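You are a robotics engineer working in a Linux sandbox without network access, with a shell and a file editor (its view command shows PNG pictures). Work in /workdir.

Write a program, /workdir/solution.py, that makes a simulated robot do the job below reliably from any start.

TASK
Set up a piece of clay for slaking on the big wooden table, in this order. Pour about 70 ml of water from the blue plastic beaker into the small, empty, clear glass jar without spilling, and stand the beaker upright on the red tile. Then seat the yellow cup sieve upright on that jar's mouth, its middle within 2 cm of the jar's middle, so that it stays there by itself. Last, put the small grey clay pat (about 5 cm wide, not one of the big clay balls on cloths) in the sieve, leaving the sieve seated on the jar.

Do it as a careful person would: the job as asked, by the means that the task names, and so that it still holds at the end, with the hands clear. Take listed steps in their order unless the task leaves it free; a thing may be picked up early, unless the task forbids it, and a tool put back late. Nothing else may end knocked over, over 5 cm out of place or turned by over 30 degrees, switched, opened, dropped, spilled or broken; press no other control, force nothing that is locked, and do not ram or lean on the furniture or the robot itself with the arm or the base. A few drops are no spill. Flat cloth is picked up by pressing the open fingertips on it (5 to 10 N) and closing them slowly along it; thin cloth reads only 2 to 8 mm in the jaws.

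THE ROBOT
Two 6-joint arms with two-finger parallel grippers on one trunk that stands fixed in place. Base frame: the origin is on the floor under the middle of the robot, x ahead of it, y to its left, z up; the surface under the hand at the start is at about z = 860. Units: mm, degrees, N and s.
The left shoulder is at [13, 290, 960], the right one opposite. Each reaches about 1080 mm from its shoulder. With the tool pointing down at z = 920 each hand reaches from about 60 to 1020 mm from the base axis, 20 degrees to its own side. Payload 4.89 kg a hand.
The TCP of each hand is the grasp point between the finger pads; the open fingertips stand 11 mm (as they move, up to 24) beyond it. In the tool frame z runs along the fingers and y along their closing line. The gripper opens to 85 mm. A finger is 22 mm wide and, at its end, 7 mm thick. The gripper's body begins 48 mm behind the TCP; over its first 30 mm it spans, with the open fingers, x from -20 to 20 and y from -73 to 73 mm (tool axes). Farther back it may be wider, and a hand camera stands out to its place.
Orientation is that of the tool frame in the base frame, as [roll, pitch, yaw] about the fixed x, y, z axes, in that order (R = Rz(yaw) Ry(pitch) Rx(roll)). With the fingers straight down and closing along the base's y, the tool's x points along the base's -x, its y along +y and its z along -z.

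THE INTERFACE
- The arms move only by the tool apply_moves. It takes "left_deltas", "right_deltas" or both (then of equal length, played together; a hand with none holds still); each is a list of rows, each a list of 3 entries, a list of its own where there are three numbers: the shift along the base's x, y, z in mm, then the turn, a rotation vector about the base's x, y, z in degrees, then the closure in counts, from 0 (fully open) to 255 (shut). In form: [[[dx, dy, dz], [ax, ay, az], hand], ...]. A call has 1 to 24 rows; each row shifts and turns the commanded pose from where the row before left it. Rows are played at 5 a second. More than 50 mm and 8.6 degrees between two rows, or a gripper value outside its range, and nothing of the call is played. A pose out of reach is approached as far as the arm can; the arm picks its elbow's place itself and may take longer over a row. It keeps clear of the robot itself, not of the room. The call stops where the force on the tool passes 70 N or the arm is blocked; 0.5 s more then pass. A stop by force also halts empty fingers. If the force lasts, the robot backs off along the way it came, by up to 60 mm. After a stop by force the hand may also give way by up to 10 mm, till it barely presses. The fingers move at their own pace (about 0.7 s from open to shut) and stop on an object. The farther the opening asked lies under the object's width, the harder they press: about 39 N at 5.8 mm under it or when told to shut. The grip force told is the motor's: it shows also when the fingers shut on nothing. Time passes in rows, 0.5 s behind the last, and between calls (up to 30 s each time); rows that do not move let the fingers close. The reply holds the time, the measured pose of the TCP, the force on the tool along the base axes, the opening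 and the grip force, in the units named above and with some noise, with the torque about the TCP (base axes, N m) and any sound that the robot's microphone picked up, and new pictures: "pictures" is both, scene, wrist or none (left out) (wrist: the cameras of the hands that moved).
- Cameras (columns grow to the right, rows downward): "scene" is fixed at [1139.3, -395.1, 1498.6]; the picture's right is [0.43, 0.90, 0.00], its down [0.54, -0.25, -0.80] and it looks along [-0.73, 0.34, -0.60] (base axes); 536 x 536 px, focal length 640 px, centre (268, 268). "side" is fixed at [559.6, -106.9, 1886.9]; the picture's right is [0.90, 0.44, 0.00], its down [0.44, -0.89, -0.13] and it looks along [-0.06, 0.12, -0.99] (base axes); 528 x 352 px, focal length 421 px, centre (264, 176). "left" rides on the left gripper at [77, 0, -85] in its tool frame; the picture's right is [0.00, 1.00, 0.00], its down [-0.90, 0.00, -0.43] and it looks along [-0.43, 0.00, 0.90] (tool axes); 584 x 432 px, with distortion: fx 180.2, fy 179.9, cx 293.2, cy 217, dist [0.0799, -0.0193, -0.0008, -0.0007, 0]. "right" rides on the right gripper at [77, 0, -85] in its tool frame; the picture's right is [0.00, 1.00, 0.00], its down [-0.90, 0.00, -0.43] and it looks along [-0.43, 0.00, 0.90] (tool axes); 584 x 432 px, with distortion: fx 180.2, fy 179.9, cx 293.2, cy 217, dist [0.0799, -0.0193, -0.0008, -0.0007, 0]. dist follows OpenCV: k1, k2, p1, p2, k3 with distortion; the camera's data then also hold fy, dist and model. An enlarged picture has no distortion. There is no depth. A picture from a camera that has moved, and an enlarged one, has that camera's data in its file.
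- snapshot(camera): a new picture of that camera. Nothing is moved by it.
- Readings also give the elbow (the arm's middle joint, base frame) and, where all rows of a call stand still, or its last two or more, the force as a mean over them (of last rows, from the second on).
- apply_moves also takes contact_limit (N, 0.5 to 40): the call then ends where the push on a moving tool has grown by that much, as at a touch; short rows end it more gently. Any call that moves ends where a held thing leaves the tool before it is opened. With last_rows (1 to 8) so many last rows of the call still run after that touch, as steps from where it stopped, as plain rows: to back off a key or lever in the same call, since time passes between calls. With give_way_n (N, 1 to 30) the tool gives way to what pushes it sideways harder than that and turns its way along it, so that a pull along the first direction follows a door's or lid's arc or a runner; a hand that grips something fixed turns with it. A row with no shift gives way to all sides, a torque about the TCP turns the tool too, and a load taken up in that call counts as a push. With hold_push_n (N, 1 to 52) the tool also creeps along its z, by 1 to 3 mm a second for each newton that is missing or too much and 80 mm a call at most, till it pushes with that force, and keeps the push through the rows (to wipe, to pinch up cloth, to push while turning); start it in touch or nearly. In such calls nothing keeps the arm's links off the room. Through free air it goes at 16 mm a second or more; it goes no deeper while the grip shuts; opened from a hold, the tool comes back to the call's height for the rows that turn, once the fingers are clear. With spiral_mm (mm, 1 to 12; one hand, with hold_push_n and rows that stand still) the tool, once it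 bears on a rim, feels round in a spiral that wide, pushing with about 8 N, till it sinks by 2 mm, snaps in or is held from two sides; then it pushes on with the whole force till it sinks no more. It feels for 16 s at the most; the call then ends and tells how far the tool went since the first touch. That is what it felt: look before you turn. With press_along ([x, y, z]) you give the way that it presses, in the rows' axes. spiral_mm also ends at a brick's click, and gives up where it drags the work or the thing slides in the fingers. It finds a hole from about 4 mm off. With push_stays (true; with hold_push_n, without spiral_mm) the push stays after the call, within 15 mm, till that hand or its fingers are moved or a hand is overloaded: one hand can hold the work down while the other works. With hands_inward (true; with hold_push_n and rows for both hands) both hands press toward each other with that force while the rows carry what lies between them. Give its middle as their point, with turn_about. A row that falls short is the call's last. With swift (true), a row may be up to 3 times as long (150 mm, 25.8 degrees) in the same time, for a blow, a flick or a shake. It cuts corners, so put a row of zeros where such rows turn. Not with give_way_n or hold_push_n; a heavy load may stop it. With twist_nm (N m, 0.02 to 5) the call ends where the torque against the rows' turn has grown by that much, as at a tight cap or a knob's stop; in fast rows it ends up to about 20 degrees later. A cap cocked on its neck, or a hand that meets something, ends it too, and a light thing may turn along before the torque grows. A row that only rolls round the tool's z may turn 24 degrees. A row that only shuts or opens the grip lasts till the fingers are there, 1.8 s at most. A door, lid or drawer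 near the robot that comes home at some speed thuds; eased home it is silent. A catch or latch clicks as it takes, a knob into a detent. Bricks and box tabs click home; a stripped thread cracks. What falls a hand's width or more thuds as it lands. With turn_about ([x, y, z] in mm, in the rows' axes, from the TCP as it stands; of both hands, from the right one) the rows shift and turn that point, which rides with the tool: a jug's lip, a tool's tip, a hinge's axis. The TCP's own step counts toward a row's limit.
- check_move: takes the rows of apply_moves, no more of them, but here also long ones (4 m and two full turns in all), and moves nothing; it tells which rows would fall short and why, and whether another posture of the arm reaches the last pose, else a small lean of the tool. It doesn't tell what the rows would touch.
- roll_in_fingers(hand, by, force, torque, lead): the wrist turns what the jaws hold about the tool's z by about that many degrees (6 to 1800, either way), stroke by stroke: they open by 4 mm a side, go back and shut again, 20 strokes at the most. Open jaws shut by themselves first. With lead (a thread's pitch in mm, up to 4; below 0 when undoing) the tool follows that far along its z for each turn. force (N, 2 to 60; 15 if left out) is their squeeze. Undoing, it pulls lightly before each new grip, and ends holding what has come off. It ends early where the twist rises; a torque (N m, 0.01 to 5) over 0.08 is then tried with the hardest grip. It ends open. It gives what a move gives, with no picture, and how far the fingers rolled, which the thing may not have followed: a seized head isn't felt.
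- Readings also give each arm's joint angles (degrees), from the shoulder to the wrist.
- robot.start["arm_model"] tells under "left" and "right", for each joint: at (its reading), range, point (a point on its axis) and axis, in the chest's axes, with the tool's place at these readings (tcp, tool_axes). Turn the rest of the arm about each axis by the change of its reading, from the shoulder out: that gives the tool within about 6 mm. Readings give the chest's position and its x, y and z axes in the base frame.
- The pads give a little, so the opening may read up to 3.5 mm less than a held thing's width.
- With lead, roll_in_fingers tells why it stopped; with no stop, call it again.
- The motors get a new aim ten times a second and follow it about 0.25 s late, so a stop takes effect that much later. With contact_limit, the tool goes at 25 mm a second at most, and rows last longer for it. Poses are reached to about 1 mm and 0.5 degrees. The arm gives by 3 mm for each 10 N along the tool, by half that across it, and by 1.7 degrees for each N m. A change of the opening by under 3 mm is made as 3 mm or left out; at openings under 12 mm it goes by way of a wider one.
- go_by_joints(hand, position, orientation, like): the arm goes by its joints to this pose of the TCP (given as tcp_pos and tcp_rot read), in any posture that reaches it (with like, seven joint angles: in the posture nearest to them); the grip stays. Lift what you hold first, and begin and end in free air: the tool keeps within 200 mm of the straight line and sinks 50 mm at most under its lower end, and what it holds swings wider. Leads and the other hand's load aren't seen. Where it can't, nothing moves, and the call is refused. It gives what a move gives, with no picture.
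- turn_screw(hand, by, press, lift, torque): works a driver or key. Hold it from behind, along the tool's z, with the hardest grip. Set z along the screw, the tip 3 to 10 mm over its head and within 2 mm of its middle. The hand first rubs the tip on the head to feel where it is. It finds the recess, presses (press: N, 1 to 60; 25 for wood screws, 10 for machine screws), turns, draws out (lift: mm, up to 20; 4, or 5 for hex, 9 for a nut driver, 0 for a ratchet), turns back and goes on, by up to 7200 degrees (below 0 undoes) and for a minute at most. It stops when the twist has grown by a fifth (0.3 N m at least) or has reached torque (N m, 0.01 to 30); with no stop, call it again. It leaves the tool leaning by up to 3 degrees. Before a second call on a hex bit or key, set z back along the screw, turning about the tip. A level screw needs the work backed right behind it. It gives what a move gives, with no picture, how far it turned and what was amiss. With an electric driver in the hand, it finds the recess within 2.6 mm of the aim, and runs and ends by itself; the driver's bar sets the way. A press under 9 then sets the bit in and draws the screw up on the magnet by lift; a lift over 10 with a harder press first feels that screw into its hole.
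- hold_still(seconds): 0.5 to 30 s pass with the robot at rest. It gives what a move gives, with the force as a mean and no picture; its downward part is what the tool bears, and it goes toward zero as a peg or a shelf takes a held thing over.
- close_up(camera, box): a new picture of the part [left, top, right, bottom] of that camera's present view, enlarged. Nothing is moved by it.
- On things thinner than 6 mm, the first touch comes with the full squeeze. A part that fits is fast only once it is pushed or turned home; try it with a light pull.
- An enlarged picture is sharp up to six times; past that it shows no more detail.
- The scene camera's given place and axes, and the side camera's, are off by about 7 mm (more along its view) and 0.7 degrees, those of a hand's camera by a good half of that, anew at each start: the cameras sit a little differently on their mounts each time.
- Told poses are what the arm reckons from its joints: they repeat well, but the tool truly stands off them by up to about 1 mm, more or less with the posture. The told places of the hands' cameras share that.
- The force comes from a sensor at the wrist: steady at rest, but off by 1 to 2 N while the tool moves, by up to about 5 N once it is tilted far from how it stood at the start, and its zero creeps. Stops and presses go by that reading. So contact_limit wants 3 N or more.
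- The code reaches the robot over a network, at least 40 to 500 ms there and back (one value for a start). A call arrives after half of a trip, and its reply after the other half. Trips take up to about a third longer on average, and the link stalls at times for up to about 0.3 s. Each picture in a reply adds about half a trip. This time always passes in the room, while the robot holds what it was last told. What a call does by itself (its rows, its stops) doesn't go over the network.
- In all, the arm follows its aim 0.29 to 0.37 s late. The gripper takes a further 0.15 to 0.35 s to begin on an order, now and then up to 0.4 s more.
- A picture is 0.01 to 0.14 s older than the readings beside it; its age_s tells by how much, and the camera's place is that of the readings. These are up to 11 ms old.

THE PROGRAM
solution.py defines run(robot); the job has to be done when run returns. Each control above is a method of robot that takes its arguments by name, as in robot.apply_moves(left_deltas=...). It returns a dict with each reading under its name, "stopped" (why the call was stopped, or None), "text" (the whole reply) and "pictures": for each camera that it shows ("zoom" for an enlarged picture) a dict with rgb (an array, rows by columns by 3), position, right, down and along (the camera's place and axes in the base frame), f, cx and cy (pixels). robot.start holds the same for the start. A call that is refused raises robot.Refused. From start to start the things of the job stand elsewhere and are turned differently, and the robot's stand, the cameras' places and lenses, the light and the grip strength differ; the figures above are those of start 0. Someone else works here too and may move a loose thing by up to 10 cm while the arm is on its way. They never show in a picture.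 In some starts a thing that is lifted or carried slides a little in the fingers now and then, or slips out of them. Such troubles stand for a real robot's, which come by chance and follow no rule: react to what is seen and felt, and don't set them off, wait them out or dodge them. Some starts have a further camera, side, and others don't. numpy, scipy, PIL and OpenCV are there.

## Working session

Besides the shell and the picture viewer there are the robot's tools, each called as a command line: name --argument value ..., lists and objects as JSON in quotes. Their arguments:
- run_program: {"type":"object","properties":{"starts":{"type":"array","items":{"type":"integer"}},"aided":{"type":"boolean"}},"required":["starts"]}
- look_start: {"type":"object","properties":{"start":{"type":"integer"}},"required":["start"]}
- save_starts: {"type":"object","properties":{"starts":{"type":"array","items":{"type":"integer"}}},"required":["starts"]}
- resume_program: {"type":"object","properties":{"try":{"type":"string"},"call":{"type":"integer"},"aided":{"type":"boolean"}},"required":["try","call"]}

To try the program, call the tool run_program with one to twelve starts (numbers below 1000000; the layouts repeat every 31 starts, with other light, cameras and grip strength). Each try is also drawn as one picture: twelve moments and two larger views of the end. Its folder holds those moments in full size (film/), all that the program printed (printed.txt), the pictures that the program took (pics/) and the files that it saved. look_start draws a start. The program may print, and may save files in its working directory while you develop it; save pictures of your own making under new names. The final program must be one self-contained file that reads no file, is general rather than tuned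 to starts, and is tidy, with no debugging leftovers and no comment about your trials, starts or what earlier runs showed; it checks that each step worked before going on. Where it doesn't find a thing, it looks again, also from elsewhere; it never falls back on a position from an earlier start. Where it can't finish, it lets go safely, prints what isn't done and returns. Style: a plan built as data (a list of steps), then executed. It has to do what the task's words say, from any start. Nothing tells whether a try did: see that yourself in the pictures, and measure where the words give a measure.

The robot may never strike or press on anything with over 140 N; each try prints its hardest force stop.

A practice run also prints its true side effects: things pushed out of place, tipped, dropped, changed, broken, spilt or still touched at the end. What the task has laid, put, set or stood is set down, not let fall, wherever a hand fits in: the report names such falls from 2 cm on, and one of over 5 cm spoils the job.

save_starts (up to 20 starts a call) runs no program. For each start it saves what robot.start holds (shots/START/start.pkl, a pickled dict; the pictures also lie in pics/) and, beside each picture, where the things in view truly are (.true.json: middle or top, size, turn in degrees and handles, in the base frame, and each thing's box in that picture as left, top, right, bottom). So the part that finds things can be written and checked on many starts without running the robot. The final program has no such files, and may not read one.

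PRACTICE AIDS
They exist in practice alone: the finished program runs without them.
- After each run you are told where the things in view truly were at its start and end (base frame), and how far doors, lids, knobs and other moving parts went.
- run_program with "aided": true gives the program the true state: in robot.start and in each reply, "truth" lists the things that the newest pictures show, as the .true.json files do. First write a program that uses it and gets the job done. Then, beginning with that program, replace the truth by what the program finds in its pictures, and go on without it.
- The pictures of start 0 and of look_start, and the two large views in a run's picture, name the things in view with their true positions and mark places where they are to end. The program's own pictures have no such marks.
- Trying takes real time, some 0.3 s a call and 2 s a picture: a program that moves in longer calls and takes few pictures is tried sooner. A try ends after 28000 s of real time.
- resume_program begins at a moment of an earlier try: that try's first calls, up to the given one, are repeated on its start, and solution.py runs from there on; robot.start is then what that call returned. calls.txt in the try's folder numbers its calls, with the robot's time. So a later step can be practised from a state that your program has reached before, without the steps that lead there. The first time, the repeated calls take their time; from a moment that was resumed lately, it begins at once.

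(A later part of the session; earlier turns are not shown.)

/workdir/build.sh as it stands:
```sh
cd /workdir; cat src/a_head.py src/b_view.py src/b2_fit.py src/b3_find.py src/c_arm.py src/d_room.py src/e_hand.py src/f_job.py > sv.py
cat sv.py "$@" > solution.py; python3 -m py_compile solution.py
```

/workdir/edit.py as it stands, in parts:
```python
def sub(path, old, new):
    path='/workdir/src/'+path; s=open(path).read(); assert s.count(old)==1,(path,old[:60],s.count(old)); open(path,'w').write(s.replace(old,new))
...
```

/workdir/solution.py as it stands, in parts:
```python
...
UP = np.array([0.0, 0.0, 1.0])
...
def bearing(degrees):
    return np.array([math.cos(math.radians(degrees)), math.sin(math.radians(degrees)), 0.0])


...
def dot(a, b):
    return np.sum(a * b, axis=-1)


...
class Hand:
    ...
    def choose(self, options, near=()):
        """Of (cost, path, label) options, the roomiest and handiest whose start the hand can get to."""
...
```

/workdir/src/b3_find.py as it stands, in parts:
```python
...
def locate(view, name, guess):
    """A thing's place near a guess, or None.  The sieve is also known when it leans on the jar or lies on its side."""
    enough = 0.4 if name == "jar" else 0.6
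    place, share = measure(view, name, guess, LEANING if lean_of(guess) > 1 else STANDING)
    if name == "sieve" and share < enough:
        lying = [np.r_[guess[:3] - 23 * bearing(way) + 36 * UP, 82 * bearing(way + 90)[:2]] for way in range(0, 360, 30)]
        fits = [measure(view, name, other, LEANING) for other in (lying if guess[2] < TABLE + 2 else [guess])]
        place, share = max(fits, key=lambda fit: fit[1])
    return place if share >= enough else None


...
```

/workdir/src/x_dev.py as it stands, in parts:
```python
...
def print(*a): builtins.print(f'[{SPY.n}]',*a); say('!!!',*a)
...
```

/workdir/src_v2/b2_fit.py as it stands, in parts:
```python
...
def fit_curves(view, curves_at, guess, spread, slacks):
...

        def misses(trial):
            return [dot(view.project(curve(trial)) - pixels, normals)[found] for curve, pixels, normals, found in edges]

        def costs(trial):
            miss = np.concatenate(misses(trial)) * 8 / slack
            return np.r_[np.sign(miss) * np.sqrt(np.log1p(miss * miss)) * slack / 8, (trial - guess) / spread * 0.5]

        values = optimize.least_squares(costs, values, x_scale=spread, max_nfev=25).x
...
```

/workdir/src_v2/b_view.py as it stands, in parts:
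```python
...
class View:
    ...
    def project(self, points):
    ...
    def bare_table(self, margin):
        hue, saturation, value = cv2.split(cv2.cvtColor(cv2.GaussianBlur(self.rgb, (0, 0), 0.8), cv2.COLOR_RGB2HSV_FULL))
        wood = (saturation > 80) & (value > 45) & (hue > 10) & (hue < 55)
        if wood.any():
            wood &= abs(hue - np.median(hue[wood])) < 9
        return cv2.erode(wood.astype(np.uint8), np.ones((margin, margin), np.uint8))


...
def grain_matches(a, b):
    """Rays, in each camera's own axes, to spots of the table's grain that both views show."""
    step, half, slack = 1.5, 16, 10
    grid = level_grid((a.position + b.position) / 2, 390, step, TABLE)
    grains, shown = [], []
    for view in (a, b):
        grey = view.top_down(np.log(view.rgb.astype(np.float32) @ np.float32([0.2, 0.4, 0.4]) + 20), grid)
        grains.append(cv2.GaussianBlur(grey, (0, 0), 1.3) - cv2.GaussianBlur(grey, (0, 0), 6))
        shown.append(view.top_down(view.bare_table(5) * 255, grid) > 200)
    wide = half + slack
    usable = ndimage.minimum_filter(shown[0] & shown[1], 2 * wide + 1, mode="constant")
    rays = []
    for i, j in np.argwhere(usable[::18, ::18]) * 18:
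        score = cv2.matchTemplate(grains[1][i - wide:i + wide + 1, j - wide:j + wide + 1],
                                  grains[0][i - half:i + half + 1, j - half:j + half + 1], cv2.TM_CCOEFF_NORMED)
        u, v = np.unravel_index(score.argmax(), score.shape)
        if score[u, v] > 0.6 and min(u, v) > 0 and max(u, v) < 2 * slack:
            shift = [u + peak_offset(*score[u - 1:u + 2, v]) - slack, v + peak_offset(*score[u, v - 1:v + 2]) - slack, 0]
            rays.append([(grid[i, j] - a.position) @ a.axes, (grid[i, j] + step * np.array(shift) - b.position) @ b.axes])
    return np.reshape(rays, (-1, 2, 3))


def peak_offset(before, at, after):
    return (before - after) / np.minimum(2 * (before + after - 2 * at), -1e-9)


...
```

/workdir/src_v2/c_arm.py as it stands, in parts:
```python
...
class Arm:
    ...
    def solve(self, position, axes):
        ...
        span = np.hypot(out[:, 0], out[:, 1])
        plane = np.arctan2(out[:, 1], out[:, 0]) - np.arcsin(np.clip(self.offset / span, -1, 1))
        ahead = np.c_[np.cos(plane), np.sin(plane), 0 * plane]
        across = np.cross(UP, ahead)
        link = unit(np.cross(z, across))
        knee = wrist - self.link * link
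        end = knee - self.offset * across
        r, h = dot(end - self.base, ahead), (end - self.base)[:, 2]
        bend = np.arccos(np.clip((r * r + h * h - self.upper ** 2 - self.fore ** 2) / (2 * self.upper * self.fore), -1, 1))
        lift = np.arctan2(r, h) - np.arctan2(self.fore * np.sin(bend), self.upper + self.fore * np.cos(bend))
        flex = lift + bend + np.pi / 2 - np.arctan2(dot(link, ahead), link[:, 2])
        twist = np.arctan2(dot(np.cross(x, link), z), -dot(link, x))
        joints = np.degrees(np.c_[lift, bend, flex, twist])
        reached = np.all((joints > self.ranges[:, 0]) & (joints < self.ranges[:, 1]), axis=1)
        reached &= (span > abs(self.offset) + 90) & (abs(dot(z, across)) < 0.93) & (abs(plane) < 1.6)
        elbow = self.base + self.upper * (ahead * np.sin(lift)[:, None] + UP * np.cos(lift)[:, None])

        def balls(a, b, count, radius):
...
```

```bash
cd /workdir && sed -n 760,1195p solution.py
```

```text
    "beaker": Grip([(0, (-8, 0, 64), 0, 0, -50)], 85, (66, 82), 20, 20, (0,)),
    "sieve": Grip([(0, (0, side * 43, 41), 0, -side * 13.2, 0) for side in (1, -1)], 36, (1.2, 9), 26, 30, (0,)),
    "pat": Grip([(abs(pitch) / 3, (0, 0, 14), 15, 0, pitch) for pitch in (10, -10, 22, -22)],
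                80, (42, 60), 5, 20, (0, 12, -12)),
}
# The height of a thing's foot over the foot of what bears it.
SEATS = {"tile": 9.0, "jar": 58.0, "sieve": 4.0}
# Open fingers wedge in the sieve's cone unless they let go of the pat this far over the mesh.
PAT_CLEARANCE = 26.0
# A pour is stopped with the water this high over the lip, and accepted this far short of the dose.
POUR_HEAD = 3.8
DOSE_SLACK = 8.0
# A thing that has slid this far in the fingers is set down and gripped anew.
SLIDE_LIMIT = 9.0


class Job:
    def __init__(self, robot):
        self.room = Room()
        self.places = self.room.places
        self.hand, self.idle = Hand(robot, "right", self.room), Hand(robot, "left", self.room)
        self.hand.other, self.idle.other = self.idle, self.hand
        for hand in (self.hand, self.idle):
            self.room.carve(View(robot.start["pictures"][hand.name], hand.mount))
        self.room.settle()
        self.view = None
        self.astray = set()
        self.held = self.hold = self.first_hold = self.first_gap = None
        self.water = self.water_at_first = None

    # Looking

    def sweep(self):
        """Park the idle arm, look over the whole table and calibrate the working hand's camera on its grain."""
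        def go(hand, x, y, z, heading, pitch):
            hand.travel(hand.arm.pose([x, y * hand.arm.side, z], heading * hand.arm.side, 0, pitch))

        go(self.idle, *PARKING)
        views = []
        for station in SWEEP:
            go(self.hand, *station)
            views.append(self.hand.look())
        self.hand.mount, matches = mount_error(views)
        if matches < 100:
            raise Setback("the table's grain does not show")
        for view in views:
            self.room.carve(view)
        self.room.settle()
        return views

    def survey(self):
        views = self.sweep()
        for name in PROFILES:
            self.search(name, views)
        self.room.settle()

    def search(self, name, views):
        """Try the likeliest places on the whole table."""
        if not any(self.inspect(name, guess) for guess in candidates(views, name, np.array([560, 0, TABLE]), 460)):
            raise Setback(f"the {name} is not to be seen")

    def find(self, name):
        """Find a thing anew: where it was, on the table around there, or anywhere."""
        place = self.places[name]
        if self.inspect(name, place) or place[2] > TABLE + 2 and self.inspect(name, np.r_[place[:2], TABLE, 0, 0]):
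            return
        self.put_aside()
        self.search(name, self.sweep())
        raise Setback(f"the {name} had gone from its place")

    def vantages(self, name, guess):
        """Options for looking at a thing from above it or, so that a load stays low, from beside it."""
        hand, top = self.hand, guess[:3] + HEIGHT[name] * UP
        if not self.held:
            return [(pitch / 3 + abs(side) / 10, hand.arm.pose_of(top - axes @ aim, axes)[None], heading)
                    for heading in HEADINGS for pitch in (0, 15, 30) for side in (0, 80, -80)
                    for axes, aim in [(tool_axes([0, 0, 0, heading, 0, pitch]), (35, side, 220 - abs(side) / 2))]]
        here = np.r_[hand.pose[:4], self.upright_lean()]
        low = hand.carry_height(here)
        poses = np.array([[*(top + reach * bearing(side))[:2], low + rise, heading, *here[4:]]
                          for side in range(0, 360, 30) for reach in range(100, 250, 30)
                          for rise in (0, 30, 60, 90) for heading in HEADINGS])
        hidden = 1 - hand.shown(poses, placed(body_points(name)[::6], guess))
        costs = 100 * hidden + (poses[:, 2] - low) / 3 + np.linalg.norm(poses[:, :2] - here[:2], axis=1) / 20
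        options = []
        for k in np.argsort(costs)[:500]:
            if hidden[k] < 0.25:
                pose = hand.arm.pose(poses[k, :3], *poses[k, 3:])
                headroom = [np.r_[pose[:2], low + rise, pose[3:]] for rise in (0, 115)]
                options.append((costs[k], line(pose, *headroom), pose[3]))
        return options

    def inspect(self, name, guess):
        """Look for a thing near a guess from close by, from up to three sides."""
        options = self.vantages(name, guess)
        for attempt in range(3):
            try:
                path, used = self.hand.choose(options)
            except NoWay:
                if attempt:
                    break
                raise
            self.hand.travel(path[0])
            if self.held:
                self.check_hold()
            if self.spot(name, guess):
                return True
            options = [option for option in options if bearing(option[2]) @ bearing(used) < 0.7]
        return False

    def spot(self, name, guess):
        """Whether the camera shows the thing at or near a guess from where it is; if so, its place is noted."""
        def shows_at(rough):
            self.view = self.close_up(view, name, rough)
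            place = locate(self.view, name, rough)
            # The slanting view past a load is the less exact, so it only overrules a place that is clearly wrong.
            if place is not None and not (self.held and np.linalg.norm(place - self.places[name]) < 6):
                self.places[name] = place
                self.astray.discard(name)
            return place is not None

        view = self.hand.look()
        return shows_at(guess) or any(map(shows_at, candidates([view], name, guess[:3], 140)))

    def close_up(self, view, name, place):
        margin = 14 if self.held == name else 25
        return self.hand.zoom(view, placed(np.vstack([ring(r + margin, z) for r, z in PROFILES[name]]), place))

    def check_place(self, name):
        """Make sure that what shows of a thing beside the held one is where it was last seen."""
        place = self.places[name]
        shown = self.hand.shown(self.hand.pose[None], placed(ring(RADIUS[name], HEIGHT[name]), place))[0]
        if shown > 0.25:
            seen, share = measure(self.close_up(self.hand.look(), name, place), name, place, STANDING)
            if share < 0.45 * shown or np.linalg.norm(seen - place) > 8:
                raise Setback(f"the {name} has moved")
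            if share > 0.4:
                self.places[name] = seen

    # Holding

    def held_place(self):
        position, axes = self.hand.frame
        return np.r_[position + axes @ self.hold[0], swing(UP, axes @ self.hold[1])[:2]]

    def note_hold(self, place):
        """Remember how the held thing sits in the tool, and cover it with balls for the path planning."""
        position, axes = self.hand.frame
        self.hold = (place[:3] - position) @ axes, turn([*place[3:5], 0])[:, 2] @ axes
        radii, heights = np.transpose(PROFILES[self.held])
        shell = np.vstack([ring(np.interp(z, heights, radii) - 4, z, 12) for z in np.linspace(6, heights[-1] - 6, 4)])
        self.hand.load = np.c_[(placed(shell, place) - position) @ axes, np.full(len(shell), 8.0)]

    def drop_hold(self, foot):
        self.places[self.held] = np.r_[foot, 0, 0]
        self.held, self.hand.load = None, np.zeros((0, 4))

    def check_hold(self):
        """Measure how the thing sits in the fingers by now, and make sure that it is still held well."""
        hand, name = self.hand, self.held
        view, place = hand.look(), self.held_place()
        if not GRIPS[name].widths[0] < hand.gap < GRIPS[name].widths[1]:
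            self.drop_hold(np.r_[place[:2], TABLE])
            self.astray.add(name)
            raise Setback(f"the {name} is not in the fingers")
        if name == "beaker":
            place, share, water = gauge(self.close_up(view, name, place), place)
            self.water = water or self.water
        elif name == "sieve":
            view = self.close_up(view, name, place)
            fits = [measure(view, name, shifted(place, -slide * UP), LOOSE) for slide in (0, GRIPS[name].sag / 2)]
            place, share = max(fits, key=lambda fit: fit[1])
        else:
            share = float(hand.gap > self.first_gap - 3)
        if share > 0.5:
            self.note_hold(place)
        if share <= 0.5 or np.linalg.norm(self.hold[0] - self.first_hold[0]) > SLIDE_LIMIT:
            raise Setback(f"the {name} has slid in the fingers")

    def upright_lean(self):
        """The tool's roll and pitch at which the held thing is upright."""
        position, axes = self.hand.frame
        return self.hand.arm.pose_of(position, turn(swing(axes @ self.hold[1], UP)) @ axes)[4:]

    # Picking up and putting down

    def take(self, name):
        """Pick a thing up, looking at it anew on the way in, and hold it upright."""
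        if self.held == name:
            self.check_hold()
            return
        if name in self.astray:
            self.find(name)
        hand, grip = self.hand, GRIPS[name]

        def grasp(heading, way):
            _, point, behind, roll, pitch = way
            place = self.places[name]
            axes = turn([*place[3:], 0]) @ tool_axes([0, 0, 0, heading, roll, pitch])
            return backed(hand.arm.pose_of(placed(turn(heading * UP) @ point, place), axes), behind)

        def lift(heading, way):
            raised = shifted(grasp(heading, way), CARRY * UP)
            return raised, hand.arm.pose(raised[:3], heading, *way[3:])

        def approach(*choice):
            return line(backed(grasp(*choice), 100), grasp(*choice), *lift(*choice))

        def close_in():
            paths = {(heading, way): approach(heading, way) for way in grip.ways for heading in HEADINGS}
            path, choice = hand.choose([(choice[1][0] - path[-1, 2], path, choice) for choice, path in paths.items()], [name])
            hand.travel(path[0])
            hand.grip(grip.opening)
            for distance in (45, 30):
                expected = self.places[name]
                seen = self.spot(name, expected)
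                if not seen or np.linalg.norm(self.places[name] - expected) > 12:
                    hand.move(path[0], hand.SLOW)
                    self.find(name)
                    return None
                hand.move(backed(grasp(*choice), distance), hand.SLOW)
            if hand.feel(grasp(*choice), hand.SLOW, 10) > 4:
                raise Setback(f"the fingers met something on the way to the {name}")
            return lift(*choice)

        way_up = next(filter(None, (close_in() for _ in range(4))), None)
        if way_up is None:
            raise Setback(f"the {name} does not stay where it was seen")
        self.held, self.first_gap = name, hand.grip(0)
        self.note_hold(self.places.pop(name))
        self.first_hold = self.hold
        hand.follow(line(hand.pose, *way_up), hand.SLOW)
        self.check_hold()

    def set_down(self, base=None, spot=None):
        """Lower the held thing until it stands on a base or on a spot of the table, let go and draw back."""
        hand, name, grip = self.hand, self.held, GRIPS[self.held]
        drop = PAT_CLEARANCE if base == "sieve" else 0
        hover = HEIGHT[base] - SEATS[base] - drop + grip.sag + 3 if base else CARRY

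        def foot():
            return self.places[base][:3] + SEATS[base] * UP if base else spot

        def seated(heading, tip, lean):
            axes = tool_axes([0, 0, 0, heading, lean[0], lean[1] + tip])
            middle = self.hold[0] + self.hold[1] * HEIGHT[name] / 2
            return hand.arm.pose_of(foot() + (drop + HEIGHT[name] / 2) * UP - axes @ middle, axes)

        def descent(heading, tip, lean):
            pose = seated(heading, tip, lean)
            return line(shifted(pose, hover * UP), pose, backed(pose, 70))

        lean = self.upright_lean()
        path, choice = hand.choose([(abs(tip) / 2, descent(heading, tip, lean), (heading, tip))
                                    for tip in grip.tips for heading in HEADINGS],
                                   [base, "jar"] if base == "sieve" else [base])
        hand.travel(path[0])
        if base:
            self.check_hold()
            self.check_place(base)
        goal = seated(*choice, self.upright_lean())
        hand.move(shifted(goal, hover * UP), hand.SLOW)
        if base == "sieve":
            off = hand.feel(goal, hand.GENTLE, 4)
        else:
            off = hand.feel(shifted(goal, 5 * UP), hand.GENTLE, 4)
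            off = off + 5 if off > 2 else hand.feel(shifted(goal, -6 * UP), hand.CREEP, 3) - 6
        if base and not -5 < off < 15:
            hand.move(path[0], hand.SLOW)
            raise Setback(f"the {name} does not come to rest where it should")
        opening = min(hand.gap + grip.release, 85)
        for _ in range(3):
            if hand.grip(opening) > opening - 1.5:
                break
            hand.grip(0)
            hand.move(shifted(hand.pose, 4 * UP), hand.GENTLE)
        self.drop_hold(foot())
        hand.back_off()

    def put_aside(self):
        """Set what is held down on the nearest free spot of the table."""
        if not self.held:
            return
        hand, place = self.hand, self.held_place()
        if lean_of(place) > 15:
            hand.move(np.r_[hand.pose[:3] + 35 * UP, hand.pose[3], self.upright_lean()], hand.SLOW)
        spots = level_grid(place, 240, 20, TABLE).reshape(-1, 3)
        gaps = self.room.gaps(np.c_[spots + 10 * UP, np.full(len(spots), RADIUS[self.held])])
        costs = np.linalg.norm(spots - place[:3], axis=1) - 5 * np.minimum(gaps, 45) + 5 * np.maximum(270 - spots[:, 0], 0)
        self.set_down(spot=spots[costs.argmin()])

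    def rests_on(self, name, base):
        """Whether a fresh look shows the one thing seated on the other."""
        seat = self.places[base] + np.r_[SEATS[base] * UP, 0, 0]
        if self.held or np.linalg.norm((self.places[name] - seat)[:2]) > RADIUS[base] + 25:
            return False
        if name == "pat":
            return self.inspect(base, self.places[base]) and holds_pat(self.view, self.places[base])
        if not self.inspect(name, seat):
            return False
        if name == "beaker":
            seat, share = measure_tile(self.view, self.places[base])
            if share < 0.15:
                return False
        return np.linalg.norm((self.places[name] - seat)[:2]) < 10 and lean_of(self.places[name]) < 6

    def stack(self, name, base):
        """Set one thing on another, unless it is there, and see that it stays."""
        if self.rests_on(name, base):
            return
        self.take(name)
        self.find(base)
        self.set_down(base)
        if not self.rests_on(name, base):
            self.astray.add(name)
            raise Setback(f"the {name} does not rest on the {base}")

    # Pouring

    def pouring_path(self, heading, skew, first, last, step=2.0):
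        """Poses that tilt the beaker from beside the jar, its lip going low over the jar's middle.

        skew turns the way it tips against the hand's heading.
        """
        upright = tool_axes([0, 0, 0, heading, *self.upright_lean()])
        toward = bearing(heading + skew)
        lip = self.hold[0] + (HEIGHT["beaker"] * UP + LIP_RADIUS * toward) @ upright
        poses = []
        for tilt in np.linspace(first, last, math.ceil(abs(last - first) / step) + 1):
            wall_clears = HEIGHT["jar"] + 8 + max(40.5 / math.tan(math.radians(max(tilt - 3, 1))), 0)
            aim = np.interp(tilt, (0, 38), (-70, 4)) * toward + min(HEIGHT["beaker"] + CARRY, wall_clears) * UP
            axes = turn(np.cross(UP, toward) * tilt) @ upright
            poses.append(self.hand.arm.pose_of(self.places["jar"][:3] + aim - axes @ lip, axes))
        return np.array(poses)

    def tip_out(self, keep):
        """Pour into the jar until the beaker keeps only so much."""
        hand = self.hand
        self.find("jar")
        ready, last = min(tilt_for(self.water, 0) - 12, 36), tilt_for(keep, POUR_HEAD)
        path, choice = hand.choose([(abs(skew) / 2, self.pouring_path(heading, skew, 0, last + 3, 12), (heading, skew))
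                                    for skew in (0, 25, -25, 50, -50) for heading in range(0, 360, 10)], ["jar"])

        def tilt(start, end, pace):
            hand.follow(line(hand.pose, *self.pouring_path(*choice, start, end)), pace)

        hand.travel(path[0])
        self.check_hold()
        self.check_place("jar")
        tilt(0, ready, hand.TIPPING)
        self.check_place("jar")
        self.check_hold()
        tilt(ready, last, hand.POURING)
        hand.rest(2.0)
        self.water = keep
        tilt(last, 0, hand.TIPPING)
        hand.rest(1.0)
        self.check_hold()

    def pour(self):
        """Pour, gauge by the beaker's level what has gone, and top up if that is too little."""
        self.take("beaker")
        if self.water is None:
            raise Setback("the water line in the beaker does not show")
        self.water_at_first = self.water_at_first or self.water
        keep = self.water_at_first - DOSE
        for extra in (0, 0, 3):
            if self.water > keep + DOSE_SLACK:
                self.tip_out(keep - extra)
        if self.water > keep + DOSE_SLACK:
            raise Setback("too little water has gone into the jar")
        print(f"About {self.water_at_first - self.water:.0f} ml have gone into the jar.")

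    # Recovering

    def recover(self, swap):
        """Set down what is held and bring the hand clear; change hands if this one cannot reach."""
        hand = self.hand
        hand.rest(1.0)
        if self.held:
            with contextlib.suppress(Setback):
                self.check_hold()
        if self.held:
            self.put_aside()
        elif hand.pose[2] < TABLE + 180:
            if hand.gap > 1:
                hand.grip(min(hand.gap + 20, 85))
            hand.back_off()
        if swap:
            self.hand, self.idle = self.idle, self.hand
            self.sweep()

    def let_go(self):
        """Lower whatever is still held straight down until it bears, open the fingers and draw back."""
        if self.held:
            hand = self.hand
            hand.feel(shifted(hand.pose, (TABLE - 5 - self.held_place()[2]) * UP), hand.GENTLE, 4)
            hand.grip(min(hand.gap + GRIPS[self.held].release, 85))
            hand.back_off()


Step = namedtuple("Step", "aim action things")
PLAN = [
    Step("find the things on the table", Job.survey, ()),
    Step("pour 70 ml into the jar", Job.pour, ()),
    Step("stand the beaker on the tile", Job.stack, ("beaker", "tile")),
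    Step("seat the sieve on the jar", Job.stack, ("sieve", "jar")),
    Step("put the pat in the sieve", Job.stack, ("pat", "sieve")),
    Step("see that the sieve still sits on the jar", Job.stack, ("sieve", "jar")),
    Step("see that the beaker still stands on the tile", Job.stack, ("beaker", "tile")),
]
ATTEMPTS = 8


def carry_out(job, step, failures):
    """Try a step until it has checked out; returns whether it did."""
    for _ in range(ATTEMPTS):
        try:
            step.action(job, *step.things)
            return True
        except failures as setback:
            print(f"Could not yet {step.aim}: {setback}")
            with contextlib.suppress(*failures):
                job.recover(swap=isinstance(setback, NoWay))
    return False


def run(robot):
    job, failures = Job(robot), (Setback, robot.Refused, ValueError)
    for index, step in enumerate(PLAN):
        if not carry_out(job, step, failures):
            with contextlib.suppress(*failures):
                job.let_go()
            print("Not done:", "; ".join(left.aim for left in PLAN[index:]))
            return
    print("All steps are done.")
```

```bash
cd /workdir && cp -r src src_v3 && cat edit.py && cat > /tmp/tidy.py <<'EOF'
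import sys
sys.path.insert(0, '/workdir')
from edit import sub
sub('b_view.py',
    """        hue, saturation, value = cv2.split(cv2.cvtColor(cv2.GaussianBlur(self.rgb, (0, 0), 0.8), cv2.COLOR_RGB2HSV_FULL))
""",
    """        smooth = cv2.GaussianBlur(self.rgb, (0, 0), 0.8)
        hue, saturation, value = cv2.split(cv2.cvtColor(smooth, cv2.COLOR_RGB2HSV_FULL))
""")
sub('b_view.py',
    """            shift = [u + peak_offset(*score[u - 1:u + 2, v]) - slack, v + peak_offset(*score[u, v - 1:v + 2]) - slack, 0]
            rays.append([(grid[i, j] - a.position) @ a.axes, (grid[i, j] + step * np.array(shift) - b.position) @ b.axes])
""",
    """            peak = np.array([u + peak_offset(*score[u - 1:u + 2, v]), v + peak_offset(*score[u, v - 1:v + 2])])
            match = grid[i, j] + step * np.r_[peak - slack, 0]
            rays.append([(grid[i, j] - a.position) @ a.axes, (match - b.position) @ b.axes])
""")
sub('b3_find.py',
    """        lying = [np.r_[guess[:3] - 23 * bearing(way) + 36 * UP, 82 * bearing(way + 90)[:2]] for way in range(0, 360, 30)]
""",
    """        lying = [np.r_[guess[:3] - 23 * bearing(way) + 36 * UP, 82 * bearing(way + 90)[:2]]
                 for way in range(0, 360, 30)]
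""")
sub('c_arm.py',
    """        bend = np.arccos(np.clip((r * r + h * h - self.upper ** 2 - self.fore ** 2) / (2 * self.upper * self.fore), -1, 1))
""",
    """        stretch = (r * r + h * h - self.upper ** 2 - self.fore ** 2) / (2 * self.upper * self.fore)
        bend = np.arccos(np.clip(stretch, -1, 1))
""")
sub('f_job.py',
    """            path, choice = hand.choose([(choice[1][0] - path[-1, 2], path, choice) for choice, path in paths.items()], [name])
""",
    """            options = [(choice[1][0] - path[-1, 2], path, choice) for choice, path in paths.items()]
            path, choice = hand.choose(options, [name])
""")
sub('f_job.py',
    """        costs = np.linalg.norm(spots - place[:3], axis=1) - 5 * np.minimum(gaps, 45) + 5 * np.maximum(270 - spots[:, 0], 0)
""",
    """        cramped = np.maximum(45 - gaps, 0) + np.maximum(270 - spots[:, 0], 0)
        costs = np.linalg.norm(spots - place[:3], axis=1) + 5 * cramped
""")
sub('f_job.py',
    """        self.astray = set()
""",
    """        self.astray = set()  # things that may no longer be where they were last seen
""")
sub('b2_fit.py',
    """        def misses(trial):
            return [dot(view.project(curve(trial)) - pixels, normals)[found] for curve, pixels, normals, found in edges]

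        def costs(trial):
            miss = np.concatenate(misses(trial)) * 8 / slack
            return np.r_[np.sign(miss) * np.sqrt(np.log1p(miss * miss)) * slack / 8, (trial - guess) / spread * 0.5]
""",
    """        def misses(model):
            return [dot(view.project(curve(model)) - pixels, normals)[found] for curve, pixels, normals, found in edges]

        def costs(model):
            miss = np.concatenate(misses(model)) * 8 / slack
            return np.r_[np.sign(miss) * np.sqrt(np.log1p(miss * miss)) * slack / 8, (model - guess) / spread * 0.5]
""")
EOF
python3 /tmp/tidy.py && sh build.sh && awk 'length>120 {print FILENAME": "FNR": "length}' solution.py; grep -n -B3 -A2 '^# ---' solution.py; grep -n -i -E 'trial|start [0-9]|debug|truth|open\(|pickle' solution.py
```

```text
def sub(path, old, new):
    path='/workdir/src/'+path; s=open(path).read(); assert s.count(old)==1,(path,old[:60],s.count(old)); open(path,'w').write(s.replace(old,new))
def between(path, a, b, new):
    path='/workdir/src/'+path; s=open(path).read(); assert s.count(a)==1,(a,s.count(a)); i=s.index(a); j=s.index(b,i+1) if b else len(s); open(path,'w').write(s[:i]+new+s[j:])
63-    return axis * math.degrees(math.atan2(size, a @ b)) / max(size, 1e-9)
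64-
65-
66:# --------------------------------------------------------------------------------------------- seeing
67-
68-class View:
--
359-    return np.percentile(dark[np.linalg.norm(grid[..., :2] - sieve[:2], axis=-1) < 28], 95) > 0.2
360-
361-
362:# ---------------------------------------------------------------------------------------------- water
363-
364-BEAKER_FLOOR = 3.0
--
411-        return place, share, None
412-    return values[:5], max(share, shares[0]), volume_at(lean_of(values), values[5]) if lean_of(values) < 15 else None
413-
414:# ------------------------------------------------------------------------------------ arms and motion
415-
416-TOOL_DOWN = np.diag([1.0, -1.0, -1.0])
--
748-
749-
750-
751:# -------------------------------------------------------------------------------------------- the job
752-
753-# Poses of the right hand as (x, y, z, heading, pitch); the left hand uses their mirror images.
```

```bash
cd /workdir && python3 - <<'EOF'
import re
for f in ['a_head','b_view','b2_fit','b3_find','c_arm','d_room','e_hand','f_job']:
    p=f'src/{f}.py'; s=open(p).read().strip('\n')+'\n'
    if f!='a_head': s='\n\n'+s
    open(p,'w').write(s)
EOF
sh build.sh && grep -n -B3 -A2 '^# ---' solution.py | head -40; python3 - <<'EOF'
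import re
s=open('/workdir/solution.py').read()
print('triple blanks:', len(re.findall(r'\n\n\n\n', s)))
print('defs without two blanks:', re.findall(r'[^\n]\n\n?(?:def|class) \w+', s))
EOF
python3 -m pyflakes solution.py 2>&1 | head; time python3 t_plan.py 0 7 2>&1 | tail -15; md5sum solution.py; wc -l solution.py
```

```text
63-    return axis * math.degrees(math.atan2(size, a @ b)) / max(size, 1e-9)
64-
65-
66:# --------------------------------------------------------------------------------------------- seeing
67-
68-class View:
--
359-    return np.percentile(dark[np.linalg.norm(grid[..., :2] - sieve[:2], axis=-1) < 28], 95) > 0.2
360-
361-
362:# ---------------------------------------------------------------------------------------------- water
363-
364-BEAKER_FLOOR = 3.0
--
412-    return values[:5], max(share, shares[0]), volume_at(lean_of(values), values[5]) if lean_of(values) < 15 else None
413-
414-
415:# ------------------------------------------------------------------------------------ arms and motion
416-
417-TOOL_DOWN = np.diag([1.0, -1.0, -1.0])
--
748-        return View(self.robot.close_up(camera=self.name, box=box)["pictures"]["zoom"], self.mount)
749-
750-
751:# -------------------------------------------------------------------------------------------- the job
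752-
753-# Poses of the right hand as (x, y, z, heading, pitch); the left hand uses their mirror images.
triple blanks: 0
defs without two blanks: ['g\n\nclass View']
python3.13: No module named pyflakes
0  18s rows 545 . . j0.7 j0.5 !About 70 ml have gone into the jar.! . . t0.0 . . j0.4 . . s0.5 !All steps are done.!
7  16s rows 550 . . j0.7 j0.5 !About 70 ml have gone into the jar.! . . t0.0 . . j0.4 . [158 z127/127 t60 g31] s0.5 !All steps are done.!
7c1d3a717a7d4225f744d45f779c8b54  solution.py
1201 solution.py
real	0m35.388s
user	0m35.403s
sys	0m0.345s
```

run_program --starts '[100,101,102,103,104,105,106,107,108,109,110,111]' --aided false

```text
start 100: the program ran to its end; ended at 278 s after 186 calls; force stops 0; side effects: none; picture: runs/018_start100/film.png
truly, at the start (base frame, mm): empty casting beaker middle [600.0, -118.0, 910.0], turned -52.0 degrees; slip jar middle [806.0, -15.0, 889.0], turned 180.0 degrees; glazed tile middle [273.0, 1.0, 864.0], turned -163.0 degrees; cup sieve middle [450.0, 200.0, 883.0], turned 180.0 degrees; clay pat middle [557.0, 161.0, 874.0], turned 154.0 degrees; clay ball middle [561.0, -414.0, 958.0]; window side turntable plate middle [578.0, -394.0, 911.0], turned to 0.0 degrees (shut 0.0, open 360.0); calico cloth middle [569.0, -410.0, 921.0], its own corners [[753.0, -359.0, 911.0], [518.0, -231.0, 915.0], [406.0, -452.0, 882.0], [622.0, -566.0, 876.0]], 100% lying open
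truly, at the end (base frame, mm): empty casting beaker middle [272.0, 2.0, 919.0], turned 17.0 degrees; slip jar middle [806.0, -15.0, 889.0], turned 180.0 degrees; glazed tile middle [273.0, 1.0, 864.0], turned -163.0 degrees; cup sieve middle [806.0, -16.0, 941.0], turned 169.0 degrees; clay pat middle [804.0, -10.0, 936.0], turned 157.0 degrees; paint palette middle [370.0, 600.0, 867.0], turned -156.0 degrees; bisque bowl middle [350.0, 750.0, 891.0], turned 160.0 degrees
truly, parts that move: window side turntable plate turns from 0 (shut) to 360 (open) degrees: 0 at the start, 0 to 0 on the way, 0 at the end
About 65 ml have gone into the jar.
All steps are done.

start 101: the program ran to its end; ended at 283 s after 203 calls; force stops 0; side effects: none; picture: runs/018_start101/film.png
truly, at the start (base frame, mm): empty casting beaker middle [509.0, -148.0, 910.0], turned 137.0 degrees; slip jar middle [806.0, -15.0, 889.0], turned 180.0 degrees; glazed tile middle [322.0, 194.0, 864.0], turned 63.0 degrees; cup sieve middle [450.0, 200.0, 883.0], turned 180.0 degrees; clay pat middle [437.0, 19.0, 874.0], turned -147.0 degrees; clay ball middle [561.0, -414.0, 958.0]; window side turntable plate middle [578.0, -394.0, 911.0], turned to 0.0 degrees (shut 0.0, open 360.0); calico cloth middle [569.0, -410.0, 921.0], its own corners [[753.0, -359.0, 911.0], [518.0, -231.0, 915.0], [406.0, -452.0, 882.0], [622.0, -566.0, 876.0]], 100% lying open; window side turntable middle [578.0, -394.0, 879.0], turned 180.0 degrees
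truly, at the end (base frame, mm): empty casting beaker middle [322.0, 193.0, 919.0], turned 45.0 degrees; slip jar middle [806.0, -15.0, 889.0], turned 180.0 degrees; glazed tile middle [322.0, 194.0, 864.0], turned 63.0 degrees; cup sieve middle [803.0, -15.0, 941.0], turned -42.0 degrees; clay pat middle [799.0, -13.0, 936.0], turned -95.0 degrees; paint palette middle [370.0, 600.0, 867.0], turned -156.0 degrees; bisque bowl middle [350.0, 750.0, 891.0], turned 160.0 degrees
truly, parts that move: window side turntable plate turns from 0 (shut) to 360 (open) degrees: 0 at the start, 0 to 0 on the way, 0 at the end
About 71 ml have gone into the jar.
All steps are done.

start 102: the program ran to its end; ended at 258 s after 186 calls; force stops 0; side effects: none; picture: runs/018_start102/film.png
truly, at the start (base frame, mm): empty casting beaker middle [545.0, -104.0, 910.0], turned -132.0 degrees; slip jar middle [806.0, -15.0, 889.0], turned 180.0 degrees; glazed tile middle [394.0, -123.0, 864.0], turned -62.0 degrees; cup sieve middle [450.0, 200.0, 883.0], turned 180.0 degrees; clay pat middle [582.0, 43.0, 874.0], turned 55.0 degrees; clay ball middle [561.0, -414.0, 958.0]; calico cloth middle [570.0, -410.0, 921.0], its own corners [[753.0, -359.0, 911.0], [518.0, -231.0, 915.0], [406.0, -452.0, 882.0], [622.0, -566.0, 876.0]], 100% lying open; window side turntable plate middle [578.0, -394.0, 911.0], turned to 0.0 degrees (shut 0.0, open 360.0); window side turntable middle [578.0, -394.0, 879.0], turned -180.0 degrees
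truly, at the end (base frame, mm): empty casting beaker middle [393.0, -123.0, 919.0], turned 2.0 degrees; slip jar middle [806.0, -15.0, 889.0], turned -180.0 degrees; glazed tile middle [394.0, -123.0, 864.0], turned -62.0 degrees; cup sieve middle [806.0, -12.0, 941.0], turned 128.0 degrees; clay pat middle [802.0, -12.0, 936.0], turned 51.0 degrees; paint palette middle [370.0, 600.0, 867.0], turned -156.0 degrees; bisque bowl middle [350.0, 750.0, 891.0], turned 160.0 degrees; clay ball middle [561.0, -414.0, 958.0]; window side turntable plate middle [578.0, -394.0, 911.0], turned to 0.0 degrees (shut 0.0, open 360.0); calico cloth middle [570.0, -410.0, 921.0], its own corners [[753.0, -359.0, 911.0], [518.0, -231.0, 915.0], [406.0, -452.0, 882.0], [622.0, -566.0, 876.0]], 100% lying open
truly, parts that move: window side turntable plate turns from 0 (shut) to 360 (open) degrees: 0 at the start, 0 to 0 on the way, 0 at the end
About 70 ml have gone into the jar.
All steps are done.

start 103: the program ran to its end; ended at 344 s after 246 calls; force stops 0; side effects: none; picture: runs/018_start103/film.png
truly, at the start (base frame, mm): empty casting beaker middle [367.0, -173.0, 910.0], turned 110.0 degrees; slip jar middle [806.0, -15.0, 889.0], turned 180.0 degrees; glazed tile middle [396.0, -45.0, 864.0], turned -45.0 degrees; cup sieve middle [450.0, 200.0, 883.0], turned 180.0 degrees; clay pat middle [602.0, 77.0, 874.0], turned 86.0 degrees
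truly, at the end (base frame, mm): empty casting beaker middle [396.0, -44.0, 919.0], turned -166.0 degrees; slip jar middle [806.0, -15.0, 889.0], turned 180.0 degrees; glazed tile middle [396.0, -45.0, 864.0], turned -45.0 degrees; cup sieve middle [806.0, -15.0, 941.0], turned 23.0 degrees; clay pat middle [807.0, -14.0, 936.0], turned -140.0 degrees; paint palette middle [370.0, 600.0, 867.0], turned -156.0 degrees; bisque bowl middle [350.0, 750.0, 891.0], turned 160.0 degrees
truly, parts that move: window side turntable plate turns from 0 (shut) to 360 (open) degrees: 0 at the start, 0 to 0 on the way, 0 at the end
Could not yet pour 70 ml into the jar: the beaker has slid in the fingers
About 71 ml have gone into the jar.
All steps are done.

start 104: the program ran to its end; ended at 414 s after 233 calls; force stops 0; side effects: none; picture: runs/018_start104/film.png
truly, at the start (base frame, mm): empty casting beaker middle [607.0, -214.0, 910.0], turned -128.0 degrees; slip jar middle [806.0, -115.0, 889.0], turned 180.0 degrees; glazed tile middle [259.0, -170.0, 864.0], turned -34.0 degrees; cup sieve middle [450.0, 100.0, 883.0], turned 180.0 degrees; clay pat middle [843.0, -28.0, 874.0], turned 148.0 degrees; clay ball middle [561.0, -514.0, 958.0]; window side turntable plate middle [578.0, -494.0, 911.0], turned to 0.0 degrees (shut 0.0, open 360.0); calico cloth middle [569.0, -510.0, 921.0], its own corners [[753.0, -459.0, 911.0], [518.0, -331.0, 915.0], [406.0, -552.0, 882.0], [622.0, -666.0, 876.0]], 100% lying open; window side turntable middle [578.0, -494.0, 879.0], turned 180.0 degrees
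truly, at the end (base frame, mm): empty casting beaker middle [260.0, -170.0, 919.0], turned -153.0 degrees; slip jar middle [806.0, -115.0, 889.0], turned -180.0 degrees; glazed tile middle [259.0, -170.0, 864.0], turned -34.0 degrees; cup sieve middle [805.0, -113.0, 941.0], turned 123.0 degrees; clay pat middle [802.0, -117.0, 936.0], turned -167.0 degrees; clay ball middle [561.0, -514.0, 958.0]; calico cloth middle [569.0, -510.0, 921.0], its own corners [[753.0, -459.0, 911.0], [518.0, -331.0, 915.0], [406.0, -552.0, 882.0], [622.0, -666.0, 876.0]], 100% lying open; window side turntable plate middle [578.0, -494.0, 911.0], turned to 0.0 degrees (shut 0.0, open 360.0)
truly, parts that move: window side turntable plate turns from 0 (shut) to 360 (open) degrees: 0 at the start, 0 to 0 on the way, 0 at the end
About 69 ml have gone into the jar.
Could not yet seat the sieve on the jar: the sieve has slid in the fingers
Could not yet put the pat in the sieve: the right arm has no room for the move
All steps are done.

start 105: the program ran to its end; ended at 265 s after 185 calls; force stops 0; side effects: none; picture: runs/018_start105/film.png
truly, at the start (base frame, mm): empty casting beaker middle [511.0, -224.0, 910.0], turned -137.0 degrees; slip jar middle [806.0, -115.0, 889.0], turned 180.0 degrees; glazed tile middle [251.0, -142.0, 864.0], turned 172.0 degrees; cup sieve middle [450.0, 100.0, 883.0], turned 180.0 degrees; clay pat middle [582.0, 209.0, 874.0], turned 166.0 degrees; clay ball middle [561.0, -514.0, 958.0]; window side turntable plate middle [578.0, -494.0, 911.0], turned to 0.0 degrees (shut 0.0, open 360.0); calico cloth middle [569.0, -510.0, 921.0], its own corners [[753.0, -459.0, 911.0], [518.0, -331.0, 915.0], [406.0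, -552.0, 882.0], [622.0, -666.0, 876.0]], 100% lying open; window side turntable middle [578.0, -494.0, 879.0], turned 180.0 degrees; paint palette middle [370.0, 500.0, 867.0], turned -156.0 degrees
truly, at the end (base frame, mm): empty casting beaker middle [252.0, -143.0, 919.0], turned 179.0 degrees; slip jar middle [806.0, -116.0, 889.0], turned 180.0 degrees; glazed tile middle [251.0, -142.0, 864.0], turned 172.0 degrees; cup sieve middle [804.0, -114.0, 941.0], turned -54.0 degrees; clay pat middle [804.0, -119.0, 936.0], turned 166.0 degrees; bisque bowl middle [350.0, 650.0, 891.0], turned 160.0 degrees; paint palette middle [370.0, 500.0, 867.0], turned -156.0 degrees; paint brush middle [370.0, 760.0, 864.0], turned -171.0 degrees; underglaze pen middle [370.0, 785.0, 864.0], turned 179.0 degrees
truly, parts that move: window side turntable plate turns from 0 (shut) to 360 (open) degrees: 0 at the start, 0 to 0 on the way, 0 at the end
About 70 ml have gone into the jar.
All steps are done.

start 106: the program ran to its end; ended at 323 s after 187 calls; force stops 0; side effects: none; picture: runs/018_start106/film.png
truly, at the start (base frame, mm): empty casting beaker middle [345.0, -203.0, 910.0], turned 75.0 degrees; slip jar middle [806.0, -115.0, 889.0], turned 180.0 degrees; glazed tile middle [304.0, 124.0, 864.0], turned 163.0 degrees; cup sieve middle [450.0, 100.0, 883.0], turned 180.0 degrees; clay pat middle [810.0, 25.0, 874.0], turned 100.0 degrees; clay ball middle [561.0, -514.0, 958.0]; window side turntable plate middle [578.0, -494.0, 911.0], turned to 0.0 degrees (shut 0.0, open 360.0); calico cloth middle [569.0, -510.0, 921.0], its own corners [[753.0, -459.0, 911.0], [518.0, -331.0, 915.0], [406.0, -552.0, 882.0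], [622.0, -666.0, 876.0]], 100% lying open; window side turntable middle [578.0, -494.0, 879.0], turned 180.0 degrees; paint palette middle [370.0, 500.0, 867.0], turned -156.0 degrees
truly, at the end (base frame, mm): empty casting beaker middle [304.0, 123.0, 919.0], turned 120.0 degrees; slip jar middle [806.0, -115.0, 889.0], turned 180.0 degrees; glazed tile middle [304.0, 124.0, 864.0], turned 163.0 degrees; cup sieve middle [806.0, -117.0, 941.0], turned 38.0 degrees; clay pat middle [803.0, -112.0, 936.0], turned 142.0 degrees; bisque bowl middle [350.0, 650.0, 891.0], turned 160.0 degrees; paint palette middle [370.0, 500.0, 867.0], turned -156.0 degrees; paint brush middle [370.0, 760.0, 864.0], turned -171.0 degrees; underglaze pen middle [370.0, 785.0, 864.0], turned 179.0 degrees
truly, parts that move: window side turntable plate turns from 0 (shut) to 360 (open) degrees: 0 at the start, 0 to 0 on the way, 0 at the end
About 70 ml have gone into the jar.
All steps are done.

start 107: the program ran to its end; ended at 377 s after 203 calls; force stops 0; side effects: none; picture: runs/018_start107/film.png
truly, at the start (base frame, mm): empty casting beaker middle [306.0, 44.0, 910.0], turned 169.0 degrees; slip jar middle [806.0, -115.0, 889.0], turned 180.0 degrees; glazed tile middle [327.0, 178.0, 864.0], turned 139.0 degrees; cup sieve middle [450.0, 100.0, 883.0], turned 180.0 degrees; clay pat middle [653.0, -173.0, 874.0], turned 146.0 degrees; clay ball middle [561.0, -514.0, 958.0]; window side turntable plate middle [578.0, -494.0, 911.0], turned to 0.0 degrees (shut 0.0, open 360.0); calico cloth middle [569.0, -510.0, 921.0], its own corners [[753.0, -459.0, 911.0], [518.0, -331.0, 915.0], [406.0, -552.0, 882.0], [622.0, -666.0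, 876.0]], 100% lying open; window side turntable middle [578.0, -494.0, 879.0], turned 180.0 degrees; paint palette middle [370.0, 500.0, 867.0], turned -156.0 degrees
truly, at the end (base frame, mm): empty casting beaker middle [327.0, 177.0, 919.0], turned 154.0 degrees; slip jar middle [806.0, -116.0, 889.0], turned 180.0 degrees; glazed tile middle [327.0, 178.0, 864.0], turned 139.0 degrees; cup sieve middle [806.0, -120.0, 941.0], turned -21.0 degrees; clay pat middle [804.0, -127.0, 936.0], turned 175.0 degrees; bisque bowl middle [350.0, 650.0, 891.0], turned 160.0 degrees; paint palette middle [370.0, 500.0, 867.0], turned -156.0 degrees; paint brush middle [370.0, 760.0, 864.0], turned -171.0 degrees; underglaze pen middle [370.0, 785.0, 864.0], turned 179.0 degrees
truly, parts that move: window side turntable plate turns from 0 (shut) to 360 (open) degrees: 0 at the start, 0 to 0 on the way, 0 at the end
About 69 ml have gone into the jar.
All steps are done.

start 108: the program ran to its end; ended at 440 s after 253 calls; force stops 0; side effects: none; picture: runs/018_start108/film.png
truly, at the start (base frame, mm): empty casting beaker middle [684.0, -41.0, 910.0], turned -119.0 degrees; slip jar middle [806.0, -15.0, 889.0], turned 180.0 degrees; glazed tile middle [279.0, -135.0, 864.0], turned 124.0 degrees; cup sieve middle [450.0, 200.0, 883.0], turned 180.0 degrees; clay pat middle [546.0, 37.0, 874.0], turned -138.0 degrees; clay ball middle [561.0, -414.0, 958.0]; calico cloth middle [569.0, -410.0, 921.0], its own corners [[753.0, -359.0, 911.0], [518.0, -231.0, 915.0], [406.0, -452.0, 882.0], [622.0, -566.0, 876.0]], 100% lying open; window side turntable plate middle [578.0, -394.0, 911.0], turned to 0.0 degrees (shut 0.0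, open 360.0); window side turntable middle [578.0, -394.0, 879.0], turned 180.0 degrees
truly, at the end (base frame, mm): empty casting beaker middle [279.0, -135.0, 919.0], turned 179.0 degrees; slip jar middle [806.0, -15.0, 889.0], turned 180.0 degrees; glazed tile middle [279.0, -135.0, 864.0], turned 124.0 degrees; cup sieve middle [804.0, -17.0, 941.0], turned 5.0 degrees; clay pat middle [801.0, -16.0, 936.0], turned -134.0 degrees; paint palette middle [370.0, 600.0, 867.0], turned -156.0 degrees; bisque bowl middle [350.0, 750.0, 891.0], turned 160.0 degrees
truly, parts that move: window side turntable plate turns from 0 (shut) to 360 (open) degrees: 0 at the start, 0 to 0 on the way, 0 at the end
About 71 ml have gone into the jar.
Could not yet stand the beaker on the tile: the beaker has slid in the fingers
Could not yet stand the beaker on the tile: the beaker has slid in the fingers
All steps are done.

start 109: the program ran to its end; ended at 323 s after 234 calls; force stops 0; side effects: none; picture: runs/018_start109/film.png
truly, at the start (base frame, mm): empty casting beaker middle [313.0, -196.0, 910.0], turned 157.0 degrees; slip jar middle [806.0, -115.0, 889.0], turned 180.0 degrees; glazed tile middle [278.0, 145.0, 864.0], turned 82.0 degrees; cup sieve middle [450.0, 100.0, 883.0], turned 180.0 degrees; clay pat middle [425.0, -31.0, 874.0], turned -61.0 degrees; clay ball middle [561.0, -514.0, 958.0]; window side turntable plate middle [578.0, -494.0, 911.0], turned to 0.0 degrees (shut 0.0, open 360.0); calico cloth middle [569.0, -510.0, 921.0], its own corners [[753.0, -459.0, 911.0], [518.0, -331.0, 915.0], [406.0, -552.0, 882.0], [622.0, -666.0, 876.0]], 100% lying open; window side turntable middle [578.0, -494.0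, 879.0], turned 180.0 degrees
truly, at the end (base frame, mm): empty casting beaker middle [278.0, 144.0, 919.0], turned 121.0 degrees; slip jar middle [806.0, -115.0, 889.0], turned 180.0 degrees; glazed tile middle [278.0, 145.0, 864.0], turned 82.0 degrees; cup sieve middle [806.0, -112.0, 941.0], turned 126.0 degrees; clay pat middle [807.0, -109.0, 936.0], turned -62.0 degrees; bisque bowl middle [350.0, 650.0, 891.0], turned 160.0 degrees; paint palette middle [370.0, 500.0, 867.0], turned -156.0 degrees; paint brush middle [370.0, 760.0, 864.0], turned -171.0 degrees; underglaze pen middle [370.0, 785.0, 864.0], turned 179.0 degrees
truly, parts that move: window side turntable plate turns from 0 (shut) to 360 (open) degrees: 0 at the start, 0 to 0 on the way, 0 at the end
Could not yet pour 70 ml into the jar: the beaker has slid in the fingers
About 68 ml have gone into the jar.
All steps are done.

start 110: the program ran to its end; ended at 258 s after 186 calls; force stops 0; side effects: none; picture: runs/018_start110/film.png
truly, at the start (base frame, mm): empty casting beaker middle [561.0, -176.0, 910.0], turned -8.0 degrees; slip jar middle [806.0, -65.0, 889.0], turned 180.0 degrees; glazed tile middle [234.0, -188.0, 864.0], turned 144.0 degrees; cup sieve middle [450.0, 150.0, 883.0], turned 180.0 degrees; clay pat middle [568.0, 206.0, 874.0], turned 156.0 degrees; clay ball middle [561.0, -464.0, 958.0]; paint palette middle [370.0, 550.0, 867.0], turned -156.0 degrees; window side turntable plate middle [578.0, -444.0, 911.0], turned to 0.0 degrees (shut 0.0, open 360.0); calico cloth middle [569.0, -460.0, 921.0], its own corners [[753.0, -409.0, 911.0], [518.0, -281.0, 915.0], [406.0, -502.0, 882.0], [622.0, -616.0, 876.0]], 100%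 lying open
truly, at the end (base frame, mm): empty casting beaker middle [235.0, -188.0, 919.0], turned 36.0 degrees; slip jar middle [806.0, -65.0, 889.0], turned 180.0 degrees; glazed tile middle [234.0, -188.0, 864.0], turned 144.0 degrees; cup sieve middle [805.0, -66.0, 941.0], turned -140.0 degrees; clay pat middle [806.0, -63.0, 936.0], turned 164.0 degrees; bisque bowl middle [350.0, 700.0, 891.0], turned 160.0 degrees; paint palette middle [370.0, 550.0, 867.0], turned -156.0 degrees; paint brush middle [370.0, 810.0, 864.0], turned -171.0 degrees; underglaze pen middle [370.0, 835.0, 864.0], turned 179.0 degrees
truly, parts that move: window side turntable plate turns from 0 (shut) to 360 (open) degrees: 0 at the start, 0 to 0 on the way, 0 at the end
About 72 ml have gone into the jar.
All steps are done.

start 111: the program ran to its end; ended at 314 s after 204 calls; force stops 0; side effects: none; picture: runs/018_start111/film.png
truly, at the start (base frame, mm): empty casting beaker middle [531.0, -81.0, 910.0], turned 94.0 degrees; slip jar middle [806.0, -115.0, 889.0], turned 180.0 degrees; glazed tile middle [326.0, 60.0, 864.0], turned 26.0 degrees; cup sieve middle [450.0, 100.0, 883.0], turned 180.0 degrees; clay pat middle [578.0, 15.0, 874.0], turned -116.0 degrees; paint palette middle [370.0, 500.0, 867.0], turned -156.0 degrees
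truly, at the end (base frame, mm): empty casting beaker middle [325.0, 61.0, 919.0], turned -146.0 degrees; slip jar middle [806.0, -115.0, 889.0], turned -180.0 degrees; glazed tile middle [326.0, 60.0, 864.0], turned 25.0 degrees; cup sieve middle [803.0, -114.0, 941.0], turned -87.0 degrees; clay pat middle [800.0, -111.0, 936.0], turned 119.0 degrees; bisque bowl middle [350.0, 650.0, 891.0], turned 160.0 degrees; paint palette middle [370.0, 500.0, 867.0], turned -156.0 degrees; paint brush middle [370.0, 760.0, 864.0], turned -171.0 degrees; underglaze pen middle [370.0, 785.0, 864.0], turned 179.0 degrees
truly, parts that move: window side turntable plate turns from 0 (shut) to 360 (open) degrees: 0 at the start, 0 to 0 on the way, 0 at the end
About 73 ml have gone into the jar.
All steps are done.
```

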